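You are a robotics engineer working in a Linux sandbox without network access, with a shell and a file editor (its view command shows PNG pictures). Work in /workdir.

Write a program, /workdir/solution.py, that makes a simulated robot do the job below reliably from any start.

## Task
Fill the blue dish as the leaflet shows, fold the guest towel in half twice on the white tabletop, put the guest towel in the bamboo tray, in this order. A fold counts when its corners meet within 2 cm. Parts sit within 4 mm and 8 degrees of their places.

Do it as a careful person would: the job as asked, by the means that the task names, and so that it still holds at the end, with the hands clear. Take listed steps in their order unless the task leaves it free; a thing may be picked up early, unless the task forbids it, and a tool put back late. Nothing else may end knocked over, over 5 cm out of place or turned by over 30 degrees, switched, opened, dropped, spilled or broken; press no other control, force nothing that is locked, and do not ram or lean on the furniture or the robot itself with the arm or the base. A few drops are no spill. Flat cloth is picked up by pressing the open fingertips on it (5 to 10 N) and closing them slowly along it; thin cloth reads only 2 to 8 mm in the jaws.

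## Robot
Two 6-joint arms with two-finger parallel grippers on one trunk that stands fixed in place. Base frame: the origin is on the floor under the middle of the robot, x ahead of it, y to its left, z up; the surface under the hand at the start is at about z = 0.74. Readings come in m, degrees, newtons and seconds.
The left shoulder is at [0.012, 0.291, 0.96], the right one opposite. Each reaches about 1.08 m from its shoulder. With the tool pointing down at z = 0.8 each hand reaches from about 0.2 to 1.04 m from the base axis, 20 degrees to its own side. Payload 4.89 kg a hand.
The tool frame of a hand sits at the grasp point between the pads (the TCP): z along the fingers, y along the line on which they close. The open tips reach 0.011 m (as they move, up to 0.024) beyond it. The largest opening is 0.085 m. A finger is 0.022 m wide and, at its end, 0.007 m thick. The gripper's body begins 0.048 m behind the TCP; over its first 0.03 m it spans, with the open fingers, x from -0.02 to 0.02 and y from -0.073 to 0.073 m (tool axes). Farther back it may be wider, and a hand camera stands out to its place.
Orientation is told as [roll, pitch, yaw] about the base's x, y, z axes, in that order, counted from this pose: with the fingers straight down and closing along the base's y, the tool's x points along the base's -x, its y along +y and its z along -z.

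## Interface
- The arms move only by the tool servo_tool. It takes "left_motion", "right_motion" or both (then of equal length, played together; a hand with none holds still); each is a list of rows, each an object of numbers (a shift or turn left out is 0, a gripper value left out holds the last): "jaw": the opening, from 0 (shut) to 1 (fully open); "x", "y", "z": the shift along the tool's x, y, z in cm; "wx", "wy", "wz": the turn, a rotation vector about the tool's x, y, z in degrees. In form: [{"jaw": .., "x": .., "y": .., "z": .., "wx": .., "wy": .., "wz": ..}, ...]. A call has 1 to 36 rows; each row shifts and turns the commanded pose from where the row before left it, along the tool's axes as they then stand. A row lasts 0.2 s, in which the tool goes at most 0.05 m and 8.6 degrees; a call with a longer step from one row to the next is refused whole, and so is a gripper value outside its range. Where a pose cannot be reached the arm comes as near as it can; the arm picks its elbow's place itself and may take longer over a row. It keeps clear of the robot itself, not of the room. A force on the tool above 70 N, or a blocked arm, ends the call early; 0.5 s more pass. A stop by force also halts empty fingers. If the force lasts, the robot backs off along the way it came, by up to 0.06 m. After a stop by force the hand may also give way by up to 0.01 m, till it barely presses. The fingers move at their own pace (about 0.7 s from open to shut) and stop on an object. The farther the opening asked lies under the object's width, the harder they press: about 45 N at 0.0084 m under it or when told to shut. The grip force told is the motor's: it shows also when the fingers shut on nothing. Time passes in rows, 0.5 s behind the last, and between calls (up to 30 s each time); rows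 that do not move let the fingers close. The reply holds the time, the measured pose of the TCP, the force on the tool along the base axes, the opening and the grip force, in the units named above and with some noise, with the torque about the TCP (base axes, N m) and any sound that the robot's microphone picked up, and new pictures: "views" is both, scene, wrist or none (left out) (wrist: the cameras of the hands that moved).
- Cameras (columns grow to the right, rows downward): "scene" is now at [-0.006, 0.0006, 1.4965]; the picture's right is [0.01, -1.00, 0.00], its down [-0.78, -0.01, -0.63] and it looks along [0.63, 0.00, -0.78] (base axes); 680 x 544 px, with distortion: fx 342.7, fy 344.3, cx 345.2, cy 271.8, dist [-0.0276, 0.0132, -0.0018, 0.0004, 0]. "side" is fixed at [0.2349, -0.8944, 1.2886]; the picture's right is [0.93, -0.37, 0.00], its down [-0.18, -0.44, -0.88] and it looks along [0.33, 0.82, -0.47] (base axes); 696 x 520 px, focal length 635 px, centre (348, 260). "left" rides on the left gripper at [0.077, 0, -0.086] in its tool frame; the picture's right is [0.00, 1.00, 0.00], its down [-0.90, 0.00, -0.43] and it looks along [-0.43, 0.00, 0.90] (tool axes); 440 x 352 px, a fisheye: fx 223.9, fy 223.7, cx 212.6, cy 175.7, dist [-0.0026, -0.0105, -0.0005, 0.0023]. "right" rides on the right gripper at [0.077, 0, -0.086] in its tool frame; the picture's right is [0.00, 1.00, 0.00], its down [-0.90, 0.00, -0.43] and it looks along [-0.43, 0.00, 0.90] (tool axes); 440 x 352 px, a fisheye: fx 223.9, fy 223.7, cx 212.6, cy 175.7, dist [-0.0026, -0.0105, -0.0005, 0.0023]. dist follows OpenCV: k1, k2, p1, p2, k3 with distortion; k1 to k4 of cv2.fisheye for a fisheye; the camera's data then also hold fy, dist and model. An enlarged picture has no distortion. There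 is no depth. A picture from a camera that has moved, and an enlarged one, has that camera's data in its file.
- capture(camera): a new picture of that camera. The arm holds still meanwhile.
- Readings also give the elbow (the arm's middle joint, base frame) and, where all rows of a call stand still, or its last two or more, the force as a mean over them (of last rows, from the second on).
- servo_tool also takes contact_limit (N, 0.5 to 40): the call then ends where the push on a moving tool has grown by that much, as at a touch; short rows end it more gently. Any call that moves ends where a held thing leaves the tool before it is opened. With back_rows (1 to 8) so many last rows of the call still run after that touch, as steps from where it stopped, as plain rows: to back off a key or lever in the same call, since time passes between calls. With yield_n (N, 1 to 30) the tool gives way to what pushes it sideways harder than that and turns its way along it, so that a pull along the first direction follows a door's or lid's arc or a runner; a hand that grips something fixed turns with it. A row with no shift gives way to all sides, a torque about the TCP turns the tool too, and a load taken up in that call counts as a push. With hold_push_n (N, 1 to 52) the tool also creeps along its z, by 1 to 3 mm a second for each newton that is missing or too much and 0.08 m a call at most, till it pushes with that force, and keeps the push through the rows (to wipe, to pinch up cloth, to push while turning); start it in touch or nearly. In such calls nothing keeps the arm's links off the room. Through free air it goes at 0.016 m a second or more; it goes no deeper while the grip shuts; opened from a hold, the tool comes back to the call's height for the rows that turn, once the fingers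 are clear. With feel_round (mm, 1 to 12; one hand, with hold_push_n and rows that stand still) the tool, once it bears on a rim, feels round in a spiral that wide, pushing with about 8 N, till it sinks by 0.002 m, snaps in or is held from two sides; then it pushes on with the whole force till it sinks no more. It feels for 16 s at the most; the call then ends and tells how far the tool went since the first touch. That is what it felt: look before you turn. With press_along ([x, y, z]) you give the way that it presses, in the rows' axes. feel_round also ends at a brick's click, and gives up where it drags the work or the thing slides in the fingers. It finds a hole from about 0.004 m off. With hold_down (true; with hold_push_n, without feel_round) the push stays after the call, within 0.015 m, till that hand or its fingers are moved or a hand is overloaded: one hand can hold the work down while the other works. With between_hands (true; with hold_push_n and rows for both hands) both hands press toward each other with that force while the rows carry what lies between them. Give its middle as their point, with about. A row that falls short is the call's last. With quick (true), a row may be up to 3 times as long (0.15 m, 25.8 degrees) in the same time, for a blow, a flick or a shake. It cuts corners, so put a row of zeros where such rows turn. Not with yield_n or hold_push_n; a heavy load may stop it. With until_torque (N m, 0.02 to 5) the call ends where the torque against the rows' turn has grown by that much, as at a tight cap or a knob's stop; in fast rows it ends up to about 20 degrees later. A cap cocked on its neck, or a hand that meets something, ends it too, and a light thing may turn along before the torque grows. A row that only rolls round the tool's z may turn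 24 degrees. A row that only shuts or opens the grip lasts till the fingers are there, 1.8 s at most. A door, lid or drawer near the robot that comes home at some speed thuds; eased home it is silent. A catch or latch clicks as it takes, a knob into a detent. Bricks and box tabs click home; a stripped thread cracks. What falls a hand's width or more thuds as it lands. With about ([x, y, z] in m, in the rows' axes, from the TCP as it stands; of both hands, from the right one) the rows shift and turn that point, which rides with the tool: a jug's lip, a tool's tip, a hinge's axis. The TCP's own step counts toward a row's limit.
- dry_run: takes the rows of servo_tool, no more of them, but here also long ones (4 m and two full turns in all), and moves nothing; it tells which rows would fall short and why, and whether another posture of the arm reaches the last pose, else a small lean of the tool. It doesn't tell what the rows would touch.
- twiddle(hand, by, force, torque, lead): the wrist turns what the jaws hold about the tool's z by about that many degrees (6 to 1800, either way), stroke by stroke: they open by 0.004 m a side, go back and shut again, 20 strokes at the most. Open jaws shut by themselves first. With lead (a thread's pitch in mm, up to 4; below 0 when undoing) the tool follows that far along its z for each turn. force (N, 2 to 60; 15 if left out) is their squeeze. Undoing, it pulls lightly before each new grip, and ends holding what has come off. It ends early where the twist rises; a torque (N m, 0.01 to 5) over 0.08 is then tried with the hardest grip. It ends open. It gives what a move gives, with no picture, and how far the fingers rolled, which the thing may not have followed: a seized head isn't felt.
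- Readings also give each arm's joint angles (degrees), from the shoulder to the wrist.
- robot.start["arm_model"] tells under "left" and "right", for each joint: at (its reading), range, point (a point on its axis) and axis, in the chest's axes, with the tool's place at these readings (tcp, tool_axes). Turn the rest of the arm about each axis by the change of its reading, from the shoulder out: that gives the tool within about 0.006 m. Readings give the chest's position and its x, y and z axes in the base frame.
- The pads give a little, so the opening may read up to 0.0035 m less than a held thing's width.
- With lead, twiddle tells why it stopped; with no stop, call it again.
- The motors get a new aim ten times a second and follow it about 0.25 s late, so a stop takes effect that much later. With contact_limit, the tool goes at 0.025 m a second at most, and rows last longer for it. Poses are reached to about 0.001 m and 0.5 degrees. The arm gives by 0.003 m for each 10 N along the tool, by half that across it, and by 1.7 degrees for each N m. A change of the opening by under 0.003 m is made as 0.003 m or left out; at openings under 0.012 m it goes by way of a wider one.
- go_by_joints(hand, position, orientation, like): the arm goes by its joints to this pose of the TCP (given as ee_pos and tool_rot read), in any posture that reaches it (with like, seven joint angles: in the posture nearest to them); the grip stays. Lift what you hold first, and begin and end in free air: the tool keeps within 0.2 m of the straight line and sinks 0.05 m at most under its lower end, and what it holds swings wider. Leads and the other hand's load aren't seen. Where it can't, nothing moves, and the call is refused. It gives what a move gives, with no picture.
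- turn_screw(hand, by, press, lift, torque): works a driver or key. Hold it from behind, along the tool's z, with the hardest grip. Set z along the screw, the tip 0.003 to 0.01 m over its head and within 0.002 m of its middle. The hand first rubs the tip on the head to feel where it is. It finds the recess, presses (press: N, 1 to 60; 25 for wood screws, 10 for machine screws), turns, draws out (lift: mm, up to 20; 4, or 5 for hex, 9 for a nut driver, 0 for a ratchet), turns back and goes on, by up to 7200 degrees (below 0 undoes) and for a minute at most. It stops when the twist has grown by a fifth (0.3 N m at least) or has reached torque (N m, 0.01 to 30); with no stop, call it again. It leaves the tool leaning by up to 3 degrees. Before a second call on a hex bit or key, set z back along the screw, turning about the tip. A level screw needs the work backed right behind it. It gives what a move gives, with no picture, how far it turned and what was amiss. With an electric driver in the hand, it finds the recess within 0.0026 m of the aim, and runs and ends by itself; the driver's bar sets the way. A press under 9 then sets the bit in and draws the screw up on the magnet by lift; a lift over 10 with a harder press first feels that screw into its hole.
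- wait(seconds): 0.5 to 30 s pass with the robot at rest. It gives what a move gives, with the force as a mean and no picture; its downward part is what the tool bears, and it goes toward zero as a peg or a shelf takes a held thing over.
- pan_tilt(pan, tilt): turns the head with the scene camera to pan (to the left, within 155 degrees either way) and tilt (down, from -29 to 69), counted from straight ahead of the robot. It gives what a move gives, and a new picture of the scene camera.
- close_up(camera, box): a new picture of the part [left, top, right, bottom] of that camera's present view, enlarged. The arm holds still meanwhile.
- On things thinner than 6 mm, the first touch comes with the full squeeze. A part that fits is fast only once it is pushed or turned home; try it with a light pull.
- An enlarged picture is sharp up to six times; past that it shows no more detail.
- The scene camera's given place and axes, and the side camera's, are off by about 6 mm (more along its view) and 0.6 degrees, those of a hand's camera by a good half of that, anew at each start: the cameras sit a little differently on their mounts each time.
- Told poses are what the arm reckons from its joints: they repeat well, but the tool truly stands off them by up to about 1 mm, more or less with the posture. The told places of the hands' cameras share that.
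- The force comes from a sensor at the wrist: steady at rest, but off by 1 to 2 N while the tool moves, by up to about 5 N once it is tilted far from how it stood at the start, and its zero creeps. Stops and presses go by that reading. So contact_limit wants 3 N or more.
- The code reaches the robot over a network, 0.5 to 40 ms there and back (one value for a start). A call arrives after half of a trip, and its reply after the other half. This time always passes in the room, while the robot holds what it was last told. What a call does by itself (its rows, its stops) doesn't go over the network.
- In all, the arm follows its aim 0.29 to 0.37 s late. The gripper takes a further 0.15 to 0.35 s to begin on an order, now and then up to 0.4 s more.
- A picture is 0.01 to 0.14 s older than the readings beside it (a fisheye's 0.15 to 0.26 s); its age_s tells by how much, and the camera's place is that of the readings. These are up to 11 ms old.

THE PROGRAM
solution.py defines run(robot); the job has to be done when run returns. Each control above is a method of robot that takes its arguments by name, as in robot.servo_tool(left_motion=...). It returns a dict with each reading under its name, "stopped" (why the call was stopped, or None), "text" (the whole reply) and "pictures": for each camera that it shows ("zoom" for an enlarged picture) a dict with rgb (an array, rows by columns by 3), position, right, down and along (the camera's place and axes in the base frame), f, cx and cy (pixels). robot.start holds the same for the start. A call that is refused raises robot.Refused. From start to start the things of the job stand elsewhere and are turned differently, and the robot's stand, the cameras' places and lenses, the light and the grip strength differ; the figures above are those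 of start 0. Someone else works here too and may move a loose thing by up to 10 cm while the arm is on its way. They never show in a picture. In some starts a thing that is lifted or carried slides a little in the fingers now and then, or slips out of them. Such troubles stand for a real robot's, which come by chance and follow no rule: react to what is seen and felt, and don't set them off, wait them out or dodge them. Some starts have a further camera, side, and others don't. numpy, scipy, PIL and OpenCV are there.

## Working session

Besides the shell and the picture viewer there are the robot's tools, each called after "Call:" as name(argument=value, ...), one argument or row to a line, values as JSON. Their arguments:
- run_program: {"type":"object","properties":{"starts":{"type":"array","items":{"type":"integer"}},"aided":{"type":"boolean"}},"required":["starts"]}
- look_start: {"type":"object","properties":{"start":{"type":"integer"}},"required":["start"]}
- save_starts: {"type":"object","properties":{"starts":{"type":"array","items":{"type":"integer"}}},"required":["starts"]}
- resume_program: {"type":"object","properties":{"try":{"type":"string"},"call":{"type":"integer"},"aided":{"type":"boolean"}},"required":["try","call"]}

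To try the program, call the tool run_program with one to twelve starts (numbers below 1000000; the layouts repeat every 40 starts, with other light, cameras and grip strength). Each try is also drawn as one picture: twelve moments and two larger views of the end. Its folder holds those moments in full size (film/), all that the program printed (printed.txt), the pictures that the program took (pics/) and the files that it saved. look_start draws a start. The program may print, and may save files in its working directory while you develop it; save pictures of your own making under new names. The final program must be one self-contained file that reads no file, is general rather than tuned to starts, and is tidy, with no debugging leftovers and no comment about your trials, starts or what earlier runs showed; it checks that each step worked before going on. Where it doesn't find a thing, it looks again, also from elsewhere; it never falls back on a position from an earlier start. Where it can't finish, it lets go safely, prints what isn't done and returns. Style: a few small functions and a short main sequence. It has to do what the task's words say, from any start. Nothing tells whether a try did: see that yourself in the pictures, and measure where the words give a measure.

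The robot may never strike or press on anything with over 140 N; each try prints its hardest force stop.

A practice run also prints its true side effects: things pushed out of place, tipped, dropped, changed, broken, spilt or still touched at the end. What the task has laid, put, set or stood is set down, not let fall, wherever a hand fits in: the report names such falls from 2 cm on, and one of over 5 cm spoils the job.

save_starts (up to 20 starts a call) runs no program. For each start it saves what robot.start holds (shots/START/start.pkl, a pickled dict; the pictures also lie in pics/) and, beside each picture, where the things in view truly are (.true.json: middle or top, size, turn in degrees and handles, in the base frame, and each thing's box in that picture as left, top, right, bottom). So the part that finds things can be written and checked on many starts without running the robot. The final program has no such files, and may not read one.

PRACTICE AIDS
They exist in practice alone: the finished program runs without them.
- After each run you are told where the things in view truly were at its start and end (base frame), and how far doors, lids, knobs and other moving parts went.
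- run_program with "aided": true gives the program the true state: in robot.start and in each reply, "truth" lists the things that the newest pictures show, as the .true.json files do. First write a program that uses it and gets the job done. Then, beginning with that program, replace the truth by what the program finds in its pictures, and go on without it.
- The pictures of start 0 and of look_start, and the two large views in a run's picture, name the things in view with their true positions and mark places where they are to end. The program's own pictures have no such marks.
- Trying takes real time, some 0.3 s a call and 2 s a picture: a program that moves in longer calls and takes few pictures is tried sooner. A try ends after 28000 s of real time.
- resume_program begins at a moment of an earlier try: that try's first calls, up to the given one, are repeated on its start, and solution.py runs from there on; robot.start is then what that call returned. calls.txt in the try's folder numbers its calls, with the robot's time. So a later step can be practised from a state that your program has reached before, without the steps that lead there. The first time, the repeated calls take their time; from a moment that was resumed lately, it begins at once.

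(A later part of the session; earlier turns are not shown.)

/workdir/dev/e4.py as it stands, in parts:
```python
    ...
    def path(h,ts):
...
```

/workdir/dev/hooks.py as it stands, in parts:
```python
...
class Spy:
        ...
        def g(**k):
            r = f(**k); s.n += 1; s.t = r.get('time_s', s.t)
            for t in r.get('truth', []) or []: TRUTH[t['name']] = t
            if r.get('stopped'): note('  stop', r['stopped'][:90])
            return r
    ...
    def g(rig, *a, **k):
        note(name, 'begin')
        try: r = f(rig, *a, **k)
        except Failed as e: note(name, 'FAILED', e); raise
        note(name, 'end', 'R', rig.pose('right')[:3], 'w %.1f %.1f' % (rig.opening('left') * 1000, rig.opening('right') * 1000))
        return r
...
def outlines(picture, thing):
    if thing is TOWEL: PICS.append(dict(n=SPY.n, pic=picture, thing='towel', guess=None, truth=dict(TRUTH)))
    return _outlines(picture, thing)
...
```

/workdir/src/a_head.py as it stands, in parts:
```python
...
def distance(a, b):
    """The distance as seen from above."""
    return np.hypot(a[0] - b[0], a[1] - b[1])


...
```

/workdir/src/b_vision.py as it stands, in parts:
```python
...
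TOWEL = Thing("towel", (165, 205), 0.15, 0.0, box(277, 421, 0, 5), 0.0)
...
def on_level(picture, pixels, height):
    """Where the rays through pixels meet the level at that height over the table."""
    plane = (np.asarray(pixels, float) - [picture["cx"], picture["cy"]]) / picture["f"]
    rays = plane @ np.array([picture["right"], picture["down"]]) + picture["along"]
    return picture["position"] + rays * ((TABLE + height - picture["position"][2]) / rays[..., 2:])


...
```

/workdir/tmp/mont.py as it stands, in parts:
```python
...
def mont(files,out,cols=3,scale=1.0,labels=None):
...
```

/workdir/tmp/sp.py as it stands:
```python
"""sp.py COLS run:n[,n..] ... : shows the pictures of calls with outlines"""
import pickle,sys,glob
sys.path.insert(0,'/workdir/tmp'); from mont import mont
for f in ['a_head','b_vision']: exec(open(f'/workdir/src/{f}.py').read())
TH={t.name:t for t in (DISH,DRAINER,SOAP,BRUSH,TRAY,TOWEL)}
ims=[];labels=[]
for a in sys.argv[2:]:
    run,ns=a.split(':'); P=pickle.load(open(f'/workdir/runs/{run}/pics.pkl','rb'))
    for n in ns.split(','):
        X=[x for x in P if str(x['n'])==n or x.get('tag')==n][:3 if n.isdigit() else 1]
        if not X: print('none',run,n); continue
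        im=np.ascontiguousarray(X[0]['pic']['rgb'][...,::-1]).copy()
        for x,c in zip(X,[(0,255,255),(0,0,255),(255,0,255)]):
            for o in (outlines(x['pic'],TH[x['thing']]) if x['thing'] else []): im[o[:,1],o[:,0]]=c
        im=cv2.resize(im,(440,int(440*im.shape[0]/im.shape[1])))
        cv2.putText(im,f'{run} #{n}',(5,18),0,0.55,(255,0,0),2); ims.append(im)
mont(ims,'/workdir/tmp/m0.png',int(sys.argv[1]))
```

Call:
run_program(
  starts=[0,1,2,3,4,5,6,7,8,9,10,11],
  aided=true,
)

```text
start 0: the program ran to its end; ended at 190 s after 100 calls; force stops 0; side effects: none; picture: runs/015_start0/film.png
truly, at the start (base frame, m): guest dish middle [0.462, -0.348, 0.748], turned -84.0 degrees; slatted drainer middle [0.561, -0.303, 0.748], turned 93.0 degrees; guest soap middle [0.716, -0.311, 0.751], turned -67.0 degrees; guest nailbrush middle [0.64, -0.495, 0.754], turned -67.0 degrees; guest towel middle [0.637, 0.018, 0.743], its own corners [[0.47, 0.218, 0.743], [0.522, -0.2, 0.743], [0.797, -0.177, 0.743], [0.745, 0.241, 0.743]], 100% lying open; white tabletop top [0.72, 0.0, 0.74], turned -90.0 degrees; bamboo tray top [0.58, 0.385, 0.745], turned -90.0 degrees; leaflet middle [0.912, -0.191, 0.873], turned -92.0 degrees; bamboo tray middle [0.58, 0.385, 0.751], turned -90.0 degrees
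truly, at the end (base frame, m): guest dish middle [0.462, -0.348, 0.748], turned -84.0 degrees; slatted drainer middle [0.561, -0.303, 0.748], turned 93.0 degrees; guest soap middle [0.716, -0.311, 0.751], turned -67.0 degrees; guest nailbrush middle [0.64, -0.495, 0.754], turned -67.0 degrees; guest towel middle [0.578, 0.385, 0.757], its own corners [[0.518, 0.283, 0.768], [0.514, 0.288, 0.748], [0.516, 0.284, 0.755], [0.525, 0.278, 0.763]], 27% lying open; white tabletop top [0.72, 0.0, 0.74], turned -90.0 degrees; bamboo tray top [0.58, 0.385, 0.745], turned -90.0 degrees; bamboo tray middle [0.58, 0.385, 0.751], turned -90.0 degrees

start 1: the program ran to its end; ended at 181 s after 98 calls; force stops 0; side effects: none; picture: runs/015_start1/film.png
truly, at the start (base frame, m): guest dish middle [0.625, -0.335, 0.748], turned -80.0 degrees; slatted drainer middle [0.762, -0.271, 0.748], turned -36.0 degrees; guest soap middle [0.811, -0.5, 0.751], turned 130.0 degrees; guest nailbrush middle [0.854, -0.27, 0.754], turned 165.0 degrees; guest towel middle [0.74, -0.001, 0.743], its own corners [[0.571, 0.198, 0.743], [0.625, -0.22, 0.743], [0.9, -0.196, 0.743], [0.847, 0.222, 0.743]], 100% lying open; white tabletop top [0.87, 0.0, 0.74], turned -90.0 degrees; bamboo tray top [0.73, 0.385, 0.745], turned -90.0 degrees; bamboo tray middle [0.73, 0.385, 0.751], turned -90.0 degrees
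truly, at the end (base frame, m): guest dish middle [0.625, -0.335, 0.748], turned -80.0 degrees; slatted drainer middle [0.762, -0.271, 0.748], turned -36.0 degrees; guest soap middle [0.811, -0.5, 0.751], turned 130.0 degrees; guest nailbrush middle [0.854, -0.27, 0.754], turned 165.0 degrees; guest towel middle [0.726, 0.385, 0.757], its own corners [[0.659, 0.299, 0.766], [0.665, 0.279, 0.756], [0.663, 0.28, 0.761], [0.667, 0.287, 0.764]], 27% lying open; white tabletop top [0.87, 0.0, 0.74], turned -90.0 degrees; bamboo tray top [0.73, 0.385, 0.745], turned -90.0 degrees; bamboo tray middle [0.73, 0.385, 0.751], turned -90.0 degrees

start 2: the program ran to its end; ended at 146 s after 86 calls; force stops 0; side effects: none; picture: runs/015_start2/film.png
truly, at the start (base frame, m): guest dish middle [0.537, -0.416, 0.748], turned 70.0 degrees; slatted drainer middle [0.786, -0.249, 0.748], turned 144.0 degrees; guest soap middle [0.5, -0.275, 0.751], turned -163.0 degrees; guest nailbrush middle [0.673, -0.313, 0.754], turned -122.0 degrees; guest towel middle [0.599, 0.076, 0.743], its own corners [[0.439, 0.281, 0.743], [0.477, -0.138, 0.743], [0.753, -0.124, 0.743], [0.715, 0.295, 0.743]], 100% lying open; white tabletop top [0.77, 0.05, 0.74], turned -90.0 degrees; bamboo tray top [0.63, 0.435, 0.745], turned -90.0 degrees; bamboo tray middle [0.63, 0.435, 0.751], turned -90.0 degrees
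truly, at the end (base frame, m): guest dish middle [0.537, -0.416, 0.748], turned 70.0 degrees; slatted drainer middle [0.786, -0.249, 0.748], turned 144.0 degrees; guest soap middle [0.5, -0.275, 0.751], turned -163.0 degrees; guest nailbrush middle [0.673, -0.313, 0.754], turned -122.0 degrees; guest towel middle [0.623, 0.436, 0.757], its own corners [[0.549, 0.347, 0.768], [0.557, 0.338, 0.748], [0.553, 0.338, 0.754], [0.554, 0.34, 0.759]], 27% lying open; white tabletop top [0.77, 0.05, 0.74], turned -90.0 degrees; bamboo tray top [0.63, 0.435, 0.745], turned -90.0 degrees; bamboo tray middle [0.63, 0.435, 0.751], turned -90.0 degrees

start 3: the program ran to its end; ended at 180 s after 98 calls; force stops 0; side effects: none; picture: runs/015_start3/film.png
truly, at the start (base frame, m): guest dish middle [0.579, -0.284, 0.748], turned -170.0 degrees; slatted drainer middle [0.806, -0.357, 0.748], turned -49.0 degrees; guest soap middle [0.757, -0.528, 0.751], turned -43.0 degrees; guest nailbrush middle [0.772, -0.256, 0.754], turned -41.0 degrees; guest towel middle [0.69, -0.001, 0.743], its own corners [[0.521, 0.198, 0.743], [0.575, -0.22, 0.743], [0.85, -0.196, 0.743], [0.797, 0.222, 0.743]], 100% lying open; white tabletop top [0.82, 0.0, 0.74], turned -90.0 degrees; bamboo tray top [0.68, 0.385, 0.745], turned -90.0 degrees; bamboo tray middle [0.68, 0.385, 0.751], turned -90.0 degrees
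truly, at the end (base frame, m): guest dish middle [0.579, -0.284, 0.748], turned -170.0 degrees; slatted drainer middle [0.806, -0.357, 0.748], turned -49.0 degrees; guest soap middle [0.757, -0.528, 0.751], turned -43.0 degrees; guest nailbrush middle [0.772, -0.256, 0.754], turned -41.0 degrees; guest towel middle [0.676, 0.386, 0.757], its own corners [[0.606, 0.291, 0.766], [0.614, 0.287, 0.748], [0.61, 0.286, 0.754], [0.612, 0.284, 0.759]], 27% lying open; white tabletop top [0.82, 0.0, 0.74], turned -90.0 degrees; bamboo tray top [0.68, 0.385, 0.745], turned -90.0 degrees; bamboo tray middle [0.68, 0.385, 0.751], turned -90.0 degrees

start 4: the program ran to its end; ended at 187 s after 98 calls; force stops 0; side effects: none; picture: runs/015_start4/film.png
truly, at the start (base frame, m): guest dish middle [0.627, -0.428, 0.748], turned 171.0 degrees; slatted drainer middle [0.768, -0.341, 0.748], turned 93.0 degrees; guest soap middle [0.868, -0.37, 0.751], turned -74.0 degrees; guest nailbrush middle [0.72, -0.527, 0.754], turned 33.0 degrees; guest towel middle [0.715, -0.028, 0.743], its own corners [[0.554, 0.176, 0.743], [0.594, -0.243, 0.743], [0.87, -0.227, 0.743], [0.829, 0.191, 0.743]], 100% lying open; white tabletop top [0.87, -0.05, 0.74], turned -90.0 degrees; bamboo tray top [0.73, 0.335, 0.745], turned -90.0 degrees; bamboo tray middle [0.73, 0.335, 0.751], turned -90.0 degrees
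truly, at the end (base frame, m): guest dish middle [0.627, -0.428, 0.748], turned 171.0 degrees; slatted drainer middle [0.768, -0.341, 0.748], turned 93.0 degrees; guest soap middle [0.868, -0.37, 0.751], turned -74.0 degrees; guest nailbrush middle [0.72, -0.527, 0.754], turned 33.0 degrees; guest towel middle [0.727, 0.332, 0.758], its own corners [[0.665, 0.242, 0.771], [0.669, 0.226, 0.765], [0.669, 0.229, 0.77], [0.673, 0.236, 0.772]], 27% lying open; white tabletop top [0.87, -0.05, 0.74], turned -90.0 degrees; bamboo tray top [0.73, 0.335, 0.745], turned -90.0 degrees; bamboo tray middle [0.73, 0.335, 0.751], turned -90.0 degrees

start 5: the program ran to its end; ended at 181 s after 98 calls; force stops 0; side effects: none; picture: runs/015_start5/film.png
truly, at the start (base frame, m): guest dish middle [0.687, -0.36, 0.748], turned 52.0 degrees; slatted drainer middle [0.771, -0.196, 0.748], turned -167.0 degrees; guest soap middle [0.945, -0.158, 0.751], turned 134.0 degrees; guest nailbrush middle [0.806, -0.352, 0.754], turned 5.0 degrees; guest towel middle [0.782, 0.11, 0.743], its own corners [[0.627, 0.319, 0.743], [0.655, -0.101, 0.743], [0.931, -0.094, 0.743], [0.903, 0.326, 0.743]], 100% lying open; white tabletop top [0.92, 0.1, 0.74], turned -90.0 degrees; bamboo tray top [0.78, 0.485, 0.745], turned -90.0 degrees; bamboo tray middle [0.78, 0.485, 0.751], turned -90.0 degrees
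truly, at the end (base frame, m): guest dish middle [0.687, -0.36, 0.748], turned 52.0 degrees; slatted drainer middle [0.771, -0.196, 0.748], turned -167.0 degrees; guest soap middle [0.945, -0.158, 0.751], turned 134.0 degrees; guest nailbrush middle [0.806, -0.352, 0.754], turned 5.0 degrees; guest towel middle [0.773, 0.485, 0.757], its own corners [[0.703, 0.389, 0.769], [0.707, 0.389, 0.748], [0.705, 0.389, 0.754], [0.709, 0.383, 0.758]], 27% lying open; white tabletop top [0.92, 0.1, 0.74], turned -90.0 degrees; bamboo tray top [0.78, 0.485, 0.745], turned -90.0 degrees; bamboo tray middle [0.78, 0.485, 0.751], turned -90.0 degrees

start 6: the program ran to its end; ended at 188 s after 100 calls; force stops 0; side effects: none; picture: runs/015_start6/film.png
truly, at the start (base frame, m): guest dish middle [0.623, -0.224, 0.748], turned -90.0 degrees; slatted drainer middle [0.815, -0.47, 0.748], turned 75.0 degrees; guest soap middle [0.911, -0.383, 0.751], turned 136.0 degrees; guest nailbrush middle [0.795, -0.274, 0.754], turned 117.0 degrees; guest towel middle [0.831, 0.063, 0.743], its own corners [[0.661, 0.261, 0.743], [0.717, -0.157, 0.743], [0.992, -0.131, 0.743], [0.936, 0.286, 0.743]], 100% lying open; white tabletop top [0.92, 0.05, 0.74], turned -90.0 degrees; bamboo tray top [0.78, 0.435, 0.745], turned -90.0 degrees
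truly, at the end (base frame, m): guest dish middle [0.623, -0.224, 0.748], turned -90.0 degrees; slatted drainer middle [0.815, -0.47, 0.748], turned 75.0 degrees; guest soap middle [0.911, -0.383, 0.751], turned 136.0 degrees; guest nailbrush middle [0.795, -0.274, 0.754], turned 117.0 degrees; guest towel middle [0.774, 0.434, 0.757], its own corners [[0.711, 0.332, 0.767], [0.709, 0.339, 0.748], [0.709, 0.337, 0.754], [0.714, 0.329, 0.757]], 27% lying open; white tabletop top [0.92, 0.05, 0.74], turned -90.0 degrees; bamboo tray top [0.78, 0.435, 0.745], turned -90.0 degrees; bamboo tray middle [0.78, 0.435, 0.751], turned -90.0 degrees

start 7: the program ran to its end; ended at 176 s after 98 calls; force stops 0; side effects: none; picture: runs/015_start7/film.png
truly, at the start (base frame, m): guest dish middle [0.464, -0.47, 0.748], turned 60.0 degrees; slatted drainer middle [0.708, -0.415, 0.748], turned -84.0 degrees; guest soap middle [0.608, -0.32, 0.751], turned 71.0 degrees; guest nailbrush middle [0.586, -0.438, 0.754], turned 52.0 degrees; guest towel middle [0.606, -0.043, 0.743], its own corners [[0.422, 0.141, 0.743], [0.509, -0.27, 0.743], [0.781, -0.224, 0.743], [0.694, 0.188, 0.743]], 100% lying open; white tabletop top [0.72, -0.05, 0.74], turned -90.0 degrees; bamboo tray top [0.58, 0.335, 0.745], turned -90.0 degrees; bamboo tray middle [0.58, 0.335, 0.751], turned -90.0 degrees
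truly, at the end (base frame, m): guest dish middle [0.464, -0.47, 0.748], turned 60.0 degrees; slatted drainer middle [0.708, -0.415, 0.748], turned -84.0 degrees; guest soap middle [0.608, -0.32, 0.751], turned 71.0 degrees; guest nailbrush middle [0.586, -0.438, 0.754], turned 52.0 degrees; guest towel middle [0.577, 0.332, 0.758], its own corners [[0.518, 0.241, 0.771], [0.522, 0.224, 0.767], [0.52, 0.225, 0.773], [0.528, 0.234, 0.773]], 26% lying open; white tabletop top [0.72, -0.05, 0.74], turned -90.0 degrees; bamboo tray top [0.58, 0.335, 0.745], turned -90.0 degrees; bamboo tray middle [0.58, 0.335, 0.751], turned -90.0 degrees

start 8: the program ran to its end; ended at 180 s after 100 calls; force stops 0; side effects: none; picture: runs/015_start8/film.png
truly, at the start (base frame, m): guest dish middle [0.605, -0.273, 0.748], turned 179.0 degrees; slatted drainer middle [0.706, -0.457, 0.748], turned 132.0 degrees; guest soap middle [0.745, -0.205, 0.751], turned -100.0 degrees; guest nailbrush middle [0.842, -0.24, 0.754], turned -65.0 degrees; guest towel middle [0.745, 0.05, 0.743], its own corners [[0.571, 0.244, 0.743], [0.636, -0.172, 0.743], [0.91, -0.14, 0.743], [0.845, 0.276, 0.743]], 100% lying open; white tabletop top [0.82, 0.05, 0.74], turned -90.0 degrees; bamboo tray top [0.68, 0.435, 0.745], turned -90.0 degrees; bamboo tray middle [0.68, 0.435, 0.751], turned -90.0 degrees
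truly, at the end (base frame, m): guest dish middle [0.605, -0.273, 0.748], turned 179.0 degrees; slatted drainer middle [0.706, -0.457, 0.748], turned 132.0 degrees; guest soap middle [0.745, -0.205, 0.751], turned -100.0 degrees; guest nailbrush middle [0.842, -0.24, 0.754], turned -65.0 degrees; guest towel middle [0.674, 0.434, 0.757], its own corners [[0.609, 0.333, 0.769], [0.612, 0.338, 0.748], [0.609, 0.338, 0.754], [0.614, 0.329, 0.76]], 27% lying open; white tabletop top [0.82, 0.05, 0.74], turned -90.0 degrees; bamboo tray top [0.68, 0.435, 0.745], turned -90.0 degrees; bamboo tray middle [0.68, 0.435, 0.751], turned -90.0 degrees

start 9: the program ran to its end; ended at 185 s after 100 calls; force stops 0; side effects: none; picture: runs/015_start9/film.png
truly, at the start (base frame, m): guest dish middle [0.768, -0.255, 0.748], turned 26.0 degrees; slatted drainer middle [0.802, -0.456, 0.748], turned -32.0 degrees; guest soap middle [0.91, -0.379, 0.751], turned 59.0 degrees; guest nailbrush middle [0.567, -0.32, 0.754], turned -26.0 degrees; guest towel middle [0.771, 0.079, 0.743], its own corners [[0.597, 0.273, 0.743], [0.662, -0.143, 0.743], [0.937, -0.111, 0.743], [0.871, 0.305, 0.743]], 100% lying open; white tabletop top [0.87, 0.05, 0.74], turned -90.0 degrees; bamboo tray top [0.73, 0.435, 0.745], turned -90.0 degrees
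truly, at the end (base frame, m): guest dish middle [0.768, -0.255, 0.748], turned 26.0 degrees; slatted drainer middle [0.802, -0.456, 0.748], turned -32.0 degrees; guest soap middle [0.91, -0.379, 0.751], turned 59.0 degrees; guest nailbrush middle [0.567, -0.32, 0.754], turned -26.0 degrees; guest towel middle [0.723, 0.434, 0.757], its own corners [[0.654, 0.335, 0.766], [0.659, 0.34, 0.748], [0.655, 0.34, 0.753], [0.658, 0.33, 0.758]], 27% lying open; white tabletop top [0.87, 0.05, 0.74], turned -90.0 degrees; bamboo tray top [0.73, 0.435, 0.745], turned -90.0 degrees; bamboo tray middle [0.73, 0.435, 0.751], turned -90.0 degrees

start 10: the program ran to its end; ended at 176 s after 98 calls; force stops 0; side effects: none; picture: runs/015_start10/film.png
truly, at the start (base frame, m): guest dish middle [0.683, -0.456, 0.748], turned -101.0 degrees; slatted drainer middle [0.582, -0.324, 0.748], turned -174.0 degrees; guest soap middle [0.859, -0.349, 0.751], turned 15.0 degrees; guest nailbrush middle [0.847, -0.443, 0.754], turned -87.0 degrees; guest towel middle [0.716, -0.043, 0.743], its own corners [[0.549, 0.156, 0.743], [0.601, -0.261, 0.743], [0.877, -0.238, 0.743], [0.824, 0.18, 0.743]], 100% lying open; white tabletop top [0.87, -0.05, 0.74], turned -90.0 degrees; bamboo tray top [0.73, 0.335, 0.745], turned -90.0 degrees
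truly, at the end (base frame, m): guest dish middle [0.683, -0.456, 0.748], turned -101.0 degrees; slatted drainer middle [0.582, -0.324, 0.748], turned -174.0 degrees; guest soap middle [0.859, -0.349, 0.751], turned 15.0 degrees; guest nailbrush middle [0.847, -0.443, 0.754], turned -87.0 degrees; guest towel middle [0.729, 0.332, 0.758], its own corners [[0.668, 0.243, 0.771], [0.671, 0.225, 0.767], [0.67, 0.228, 0.771], [0.677, 0.235, 0.773]], 27% lying open; white tabletop top [0.87, -0.05, 0.74], turned -90.0 degrees; bamboo tray top [0.73, 0.335, 0.745], turned -90.0 degrees; bamboo tray middle [0.73, 0.335, 0.751], turned -90.0 degrees

start 11: the program ran to its end; ended at 180 s after 98 calls; force stops 0; side effects: none; picture: runs/015_start11/film.png
truly, at the start (base frame, m): guest dish middle [0.591, -0.276, 0.748], turned -2.0 degrees; slatted drainer middle [0.843, -0.292, 0.748], turned 118.0 degrees; guest soap middle [0.734, -0.311, 0.751], turned -68.0 degrees; guest nailbrush middle [0.669, -0.395, 0.754], turned 77.0 degrees; guest towel middle [0.673, 0.022, 0.743], its own corners [[0.499, 0.216, 0.743], [0.564, -0.2, 0.743], [0.839, -0.168, 0.743], [0.773, 0.248, 0.743]], 100% lying open; white tabletop top [0.82, 0.0, 0.74], turned -90.0 degrees; bamboo tray top [0.68, 0.385, 0.745], turned -90.0 degrees; bamboo tray middle [0.68, 0.385, 0.751], turned -90.0 degrees
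truly, at the end (base frame, m): guest dish middle [0.591, -0.276, 0.748], turned -2.0 degrees; slatted drainer middle [0.843, -0.292, 0.748], turned 118.0 degrees; guest soap middle [0.734, -0.311, 0.751], turned -68.0 degrees; guest nailbrush middle [0.669, -0.395, 0.754], turned 77.0 degrees; guest towel middle [0.677, 0.39, 0.757], its own corners [[0.612, 0.292, 0.771], [0.617, 0.289, 0.748], [0.614, 0.289, 0.754], [0.618, 0.287, 0.759]], 27% lying open; white tabletop top [0.82, 0.0, 0.74], turned -90.0 degrees; bamboo tray top [0.68, 0.385, 0.745], turned -90.0 degrees; bamboo tray middle [0.68, 0.385, 0.751], turned -90.0 degrees
```

```bash
cd /workdir; cat > tmp/tv.py <<'E'
"""tv.py RUN NVARIANTS tags.. : one line for each start, sorted by variant"""
import sys,glob,re
run,nv=sys.argv[1],int(sys.argv[2])
ds=sorted(glob.glob(f'/workdir/runs/{run}_start*'),key=lambda d:(int(d.split('start')[-1])%nv,int(d.split('start')[-1])))
for d in ds:
    L=open(d+'/log.txt').read().split('\n'); out=[d.split('start')[-1].rjust(2)]
    out.append('w'+'/'.join(l.split(' w ')[1].split()[0] for l in L if 'pinch end' in l))
    for t in sys.argv[3:]:
        for l in [l for l in L if f'TOWEL {t} ' in l][-1:]:
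            v=[[int(float(x)) for x in g.split()] for g in re.findall(r'\[([-\d\. ]+)\]',l)]
            if '3-0' in l: out.append(f'{t} {v[2][0]},{v[2][1]} {v[3][0]},{v[3][1]}')
            else: out.append(f"{t} "+' '.join(f'{a[0]},{a[1]}' for a in v[1:4])+f" z{v[0][2]-740}+{v[3][2]} S{l.split('spread ')[1].split()[0]}")
    out+=[l for l in L if 'FAILED' in l or 'stop' in l]
    print(' | '.join(out))
E
python3 tmp/tv.py 015 3 fold1 fold2 pinched tray; python3 tmp/sp.py 4 015_start6:p2,end2,rake2,raked2 015_start7:p2,end2,rake2,raked2 015_start8:p2,end2,rake2,raked2
```

```text
 0 | w3.9/7.5/10.5 | fold1 -10,2 -4,5 | fold2 -4,4 -8,13 -1,7 z3+18 S15.3 | pinched -4,4 -7,13 7,5 z3+18 S16.1 | tray -4,2 -11,10 -5,4 z8+20 S14.9
 3 | w4.0/7.2/10.1 | fold1 -9,1 2,-3 | fold2 1,-3 -4,2 3,-2 z3+17 S8.1 | pinched 2,-3 0,-1 13,-6 z3+17 S14.3 | tray -1,-4 -3,-2 4,-8 z8+18 S9.2
 6 | w6.1/7.7/9.9 | fold1 -11,-1 -2,2 | fold2 -2,0 -8,5 -1,4 z3+18 S9.4 | pinched -2,0 -8,5 3,3 z3+18 S11.2 | tray -2,0 -10,5 -7,2 z8+19 S11.2
 9 | w3.9/6.2/9.4 | fold1 -8,1 0,-3 | fold2 0,-3 -8,0 2,-3 z3+18 S10.4 | pinched 0,-3 -7,0 4,-2 z3+18 S11.2 | tray 0,-4 -10,-1 -5,-5 z8+18 S10.4
 1 | w4.3/7.2/9.1 | fold1 -9,2 0,-1 | fold2 1,-2 8,2 25,-1 z3+17 S25.0 | pinched 1,-2 9,2 30,-4 z3+17 S30.3 | tray 1,-2 8,2 20,-6 z16+10 S20.9
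 4 | w5.2/6.1/8.4 | fold1 -8,2 0,2 | fold2 0,1 10,3 21,-2 z3+17 S21.2 | pinched 0,0 11,4 25,-1 z3+17 S25.1 | tray 3,0 10,5 16,-3 z25+6 S16.5
 7 | w4.0/4.0/8.4 | fold1 -7,3 0,-2 | fold2 1,-3 14,4 26,-1 z3+17 S26.3 | pinched 1,-3 13,5 28,-1 z3+17 S28.4 | tray 1,-2 9,7 17,-3 z27+4 S17.5
10 | w4.4/7.2/10.8 | fold1 -7,4 3,0 | fold2 3,-1 13,5 27,3 z3+17 S27.1 | pinched 3,-2 12,5 31,1 z3+17 S31.0 | tray 3,-1 10,7 18,-2 z27+4 S18.2
 2 | w4.4/11.3/11.3 | fold1 -8,0 0,-2 | fold2 0,-3 -3,1 6,-3 z3+21 S10.3 | pinched 0,-3 2,-2 16,-6 z3+20 S16.6 | tray 0,-4 2,-3 9,-8 z8+20 S12.0
 5 | w5.9/8.7/11.5 | fold1 -8,2 2,0 | fold2 2,-1 -4,5 4,0 z3+22 S9.4 | pinched 1,-1 -4,4 10,-1 z3+22 S14.9 | tray 0,-2 -6,2 0,-4 z8+21 S8.5
 8 | w4.3/7.1/10.9 | fold1 -8,1 0,0 | fold2 0,-2 -8,3 2,-2 z3+21 S11.2 | pinched 0,-2 -8,3 4,-1 z3+22 S12.6 | tray 0,-3 -9,2 -5,-3 z8+21 S10.3
11 | w5.1/8.2/10.9 | fold1 -6,2 0,-1 | fold2 1,-2 -3,3 6,-2 z3+22 S10.3 | pinched 1,-3 -1,1 12,-3 z3+23 S13.6 | tray 0,-3 -2,1 3,-5 z8+23 S7.8
```

View /workdir/tmp/m0.png

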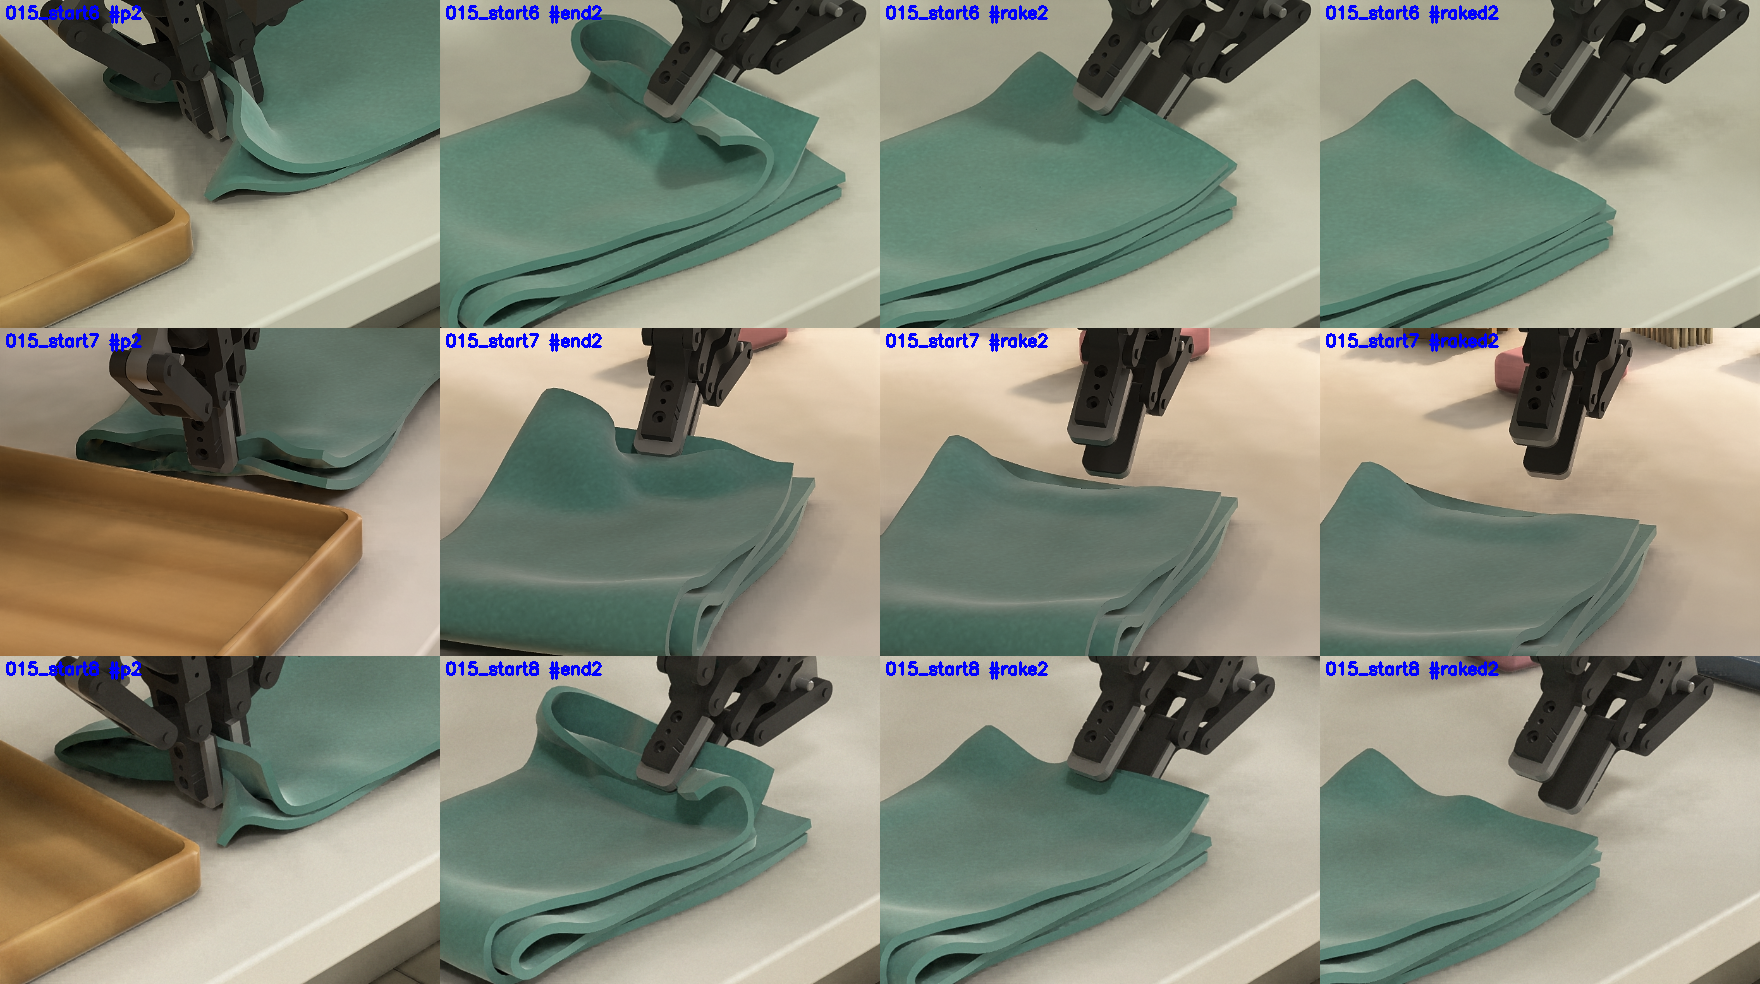

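```bash
cd /workdir; cat > tmp/t5.py <<'E'
import pickle,glob,sys
for f in ['a_head','b_vision']: exec(open(f'/workdir/src/{f}.py').read())
np.set_printoptions(precision=0,suppress=True)
for d in sys.argv[1:]:
    P=pickle.load(open(d+'/pics.pkl','rb')); out=[d.split('/')[-1]]
    for x in P:
        if x['thing']!='towel' or x['pic']['position'][2]<1.1: continue
        t=x['truth']['guest towel']; C=np.array(t['own_corners'])
        st=0 if t['lies_open']>.8 else 1 if t['lies_open']>.4 else 2
        o=on_level(x['pic'],outlines(x['pic'],TOWEL)[0],[.005,.005,.01][st])[:,:2].astype(np.float32)
        m,(a,b),yaw=cv2.minAreaRect(o)
        if st or len(out)==1: out.append('%d: %.0f x %.0f f%.2f'%(st,max(a,b)*1e3,min(a,b)*1e3,cv2.contourArea(o)/a/b)+(' S%.0f'%(1e3*max(distance(p,q) for p in C for q in C)) if st==2 else ' S%.0f'%(1e3*max(distance(C[0],C[3]),distance(C[1],C[2]))) if st else ''))
    print(' | '.join(out))
E
python3 tmp/t5.py runs/011_start{0,5,8} runs/013_start{6,7} runs/014_start{0,1,4,8} runs/015_start{0,1,2,3,5,6,7,8,11}
python3 - <<'E'
import pickle,sys,numpy as np,cv2,json
sys.path.insert(0,'/workdir/tmp'); from mont import mont
ims=[]
for s in (1,3,6,9,12,15,17,18):
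    p=pickle.load(open(f'/workdir/shots/{s}/start.pkl','rb'))['pictures']['side']
    T=json.load(open(f'/workdir/shots/{s}/pics/000_side.true.json'))
    b=[t['box'] for t in T if t['name']=='leaflet']
    if not b: continue
    l,t,r,bt=b[0]; im=p['rgb'][max(t,0):bt,max(l,0):r,::-1]
    ims.append(cv2.resize(np.ascontiguousarray(im),(300,260)))
mont(ims,'/workdir/tmp/m0.png',4)
E
```

```text
011_start0 | 0: 431 x 293 f0.91 | 1: 438 x 156 f0.90 S18 | 2: 221 x 159 f0.91 S30 | 2: 237 x 151 f0.86 S38
011_start5 | 0: 431 x 293 f0.92 | 1: 441 x 155 f0.92 S20 | 2: 219 x 160 f0.91 S24 | 2: 230 x 154 f0.86 S31
011_start8 | 0: 432 x 292 f0.91 | 1: 439 x 153 f0.91 S18 | 2: 219 x 158 f0.92 S25 | 2: 229 x 153 f0.86 S34
013_start6 | 0: 430 x 292 f0.92 | 1: 436 x 147 f0.93 S9 | 2: 218 x 143 f0.94 S31 | 2: 220 x 143 f0.93 S25
013_start7 | 0: 431 x 292 f0.92 | 1: 439 x 149 f0.91 S9 | 2: 221 x 146 f0.91 S18 | 2: 222 x 152 f0.90 S37
014_start0 | 0: 431 x 293 f0.91 | 1: 434 x 150 f0.91 S8 | 2: 219 x 149 f0.92 S25 | 2: 219 x 151 f0.90 S17
014_start1 | 0: 432 x 293 f0.92 | 1: 434 x 149 f0.91 S8 | 2: 220 x 145 f0.91 S7 | 2: 214 x 145 f0.93 S9
014_start4 | 0: 430 x 292 f0.92 | 1: 435 x 146 f0.92 S8 | 2: 225 x 145 f0.89 S30
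014_start8 | 0: 433 x 292 f0.91 | 1: 436 x 148 f0.92 S6 | 2: 221 x 143 f0.91 S16 | 2: 221 x 146 f0.91 S15
015_start0 | 0: 432 x 294 f0.91 | 1: 434 x 148 f0.93 S10 | 2: 218 x 150 f0.91 S15 | 2: 217 x 151 f0.91 S15
015_start1 | 0: 432 x 293 f0.92 | 1: 435 x 148 f0.92 S9 | 2: 231 x 144 f0.92 S25 | 2: 224 x 146 f0.91 S21
015_start2 | 0: 431 x 293 f0.92 | 1: 436 x 149 f0.91 S8 | 2: 221 x 145 f0.92 S10 | 2: 215 x 145 f0.93 S12
015_start3 | 0: 431 x 292 f0.92 | 1: 436 x 148 f0.92 S9 | 2: 219 x 143 f0.92 S8 | 2: 217 x 145 f0.93 S9
015_start5 | 0: 431 x 293 f0.92 | 1: 435 x 148 f0.92 S8 | 2: 219 x 144 f0.93 S9 | 2: 215 x 144 f0.94 S8
015_start6 | 0: 430 x 292 f0.92 | 1: 434 x 146 f0.93 S11 | 2: 216 x 143 f0.93 S9 | 2: 215 x 146 f0.92 S11
015_start7 | 0: 431 x 292 f0.92 | 1: 436 x 147 f0.91 S8 | 2: 228 x 143 f0.92 S26 | 2: 224 x 145 f0.92 S17
015_start8 | 0: 433 x 292 f0.91 | 1: 433 x 147 f0.92 S8 | 2: 217 x 144 f0.92 S11 | 2: 216 x 144 f0.94 S10
015_start11 | 0: 431 x 293 f0.92 | 1: 435 x 149 f0.91 S6 | 2: 220 x 144 f0.92 S10 | 2: 215 x 144 f0.93 S8Traceback (most recent call last):
  File "<stdin>", line 7, in <module>
TypeError: string indices must be integers, not 'str'
```

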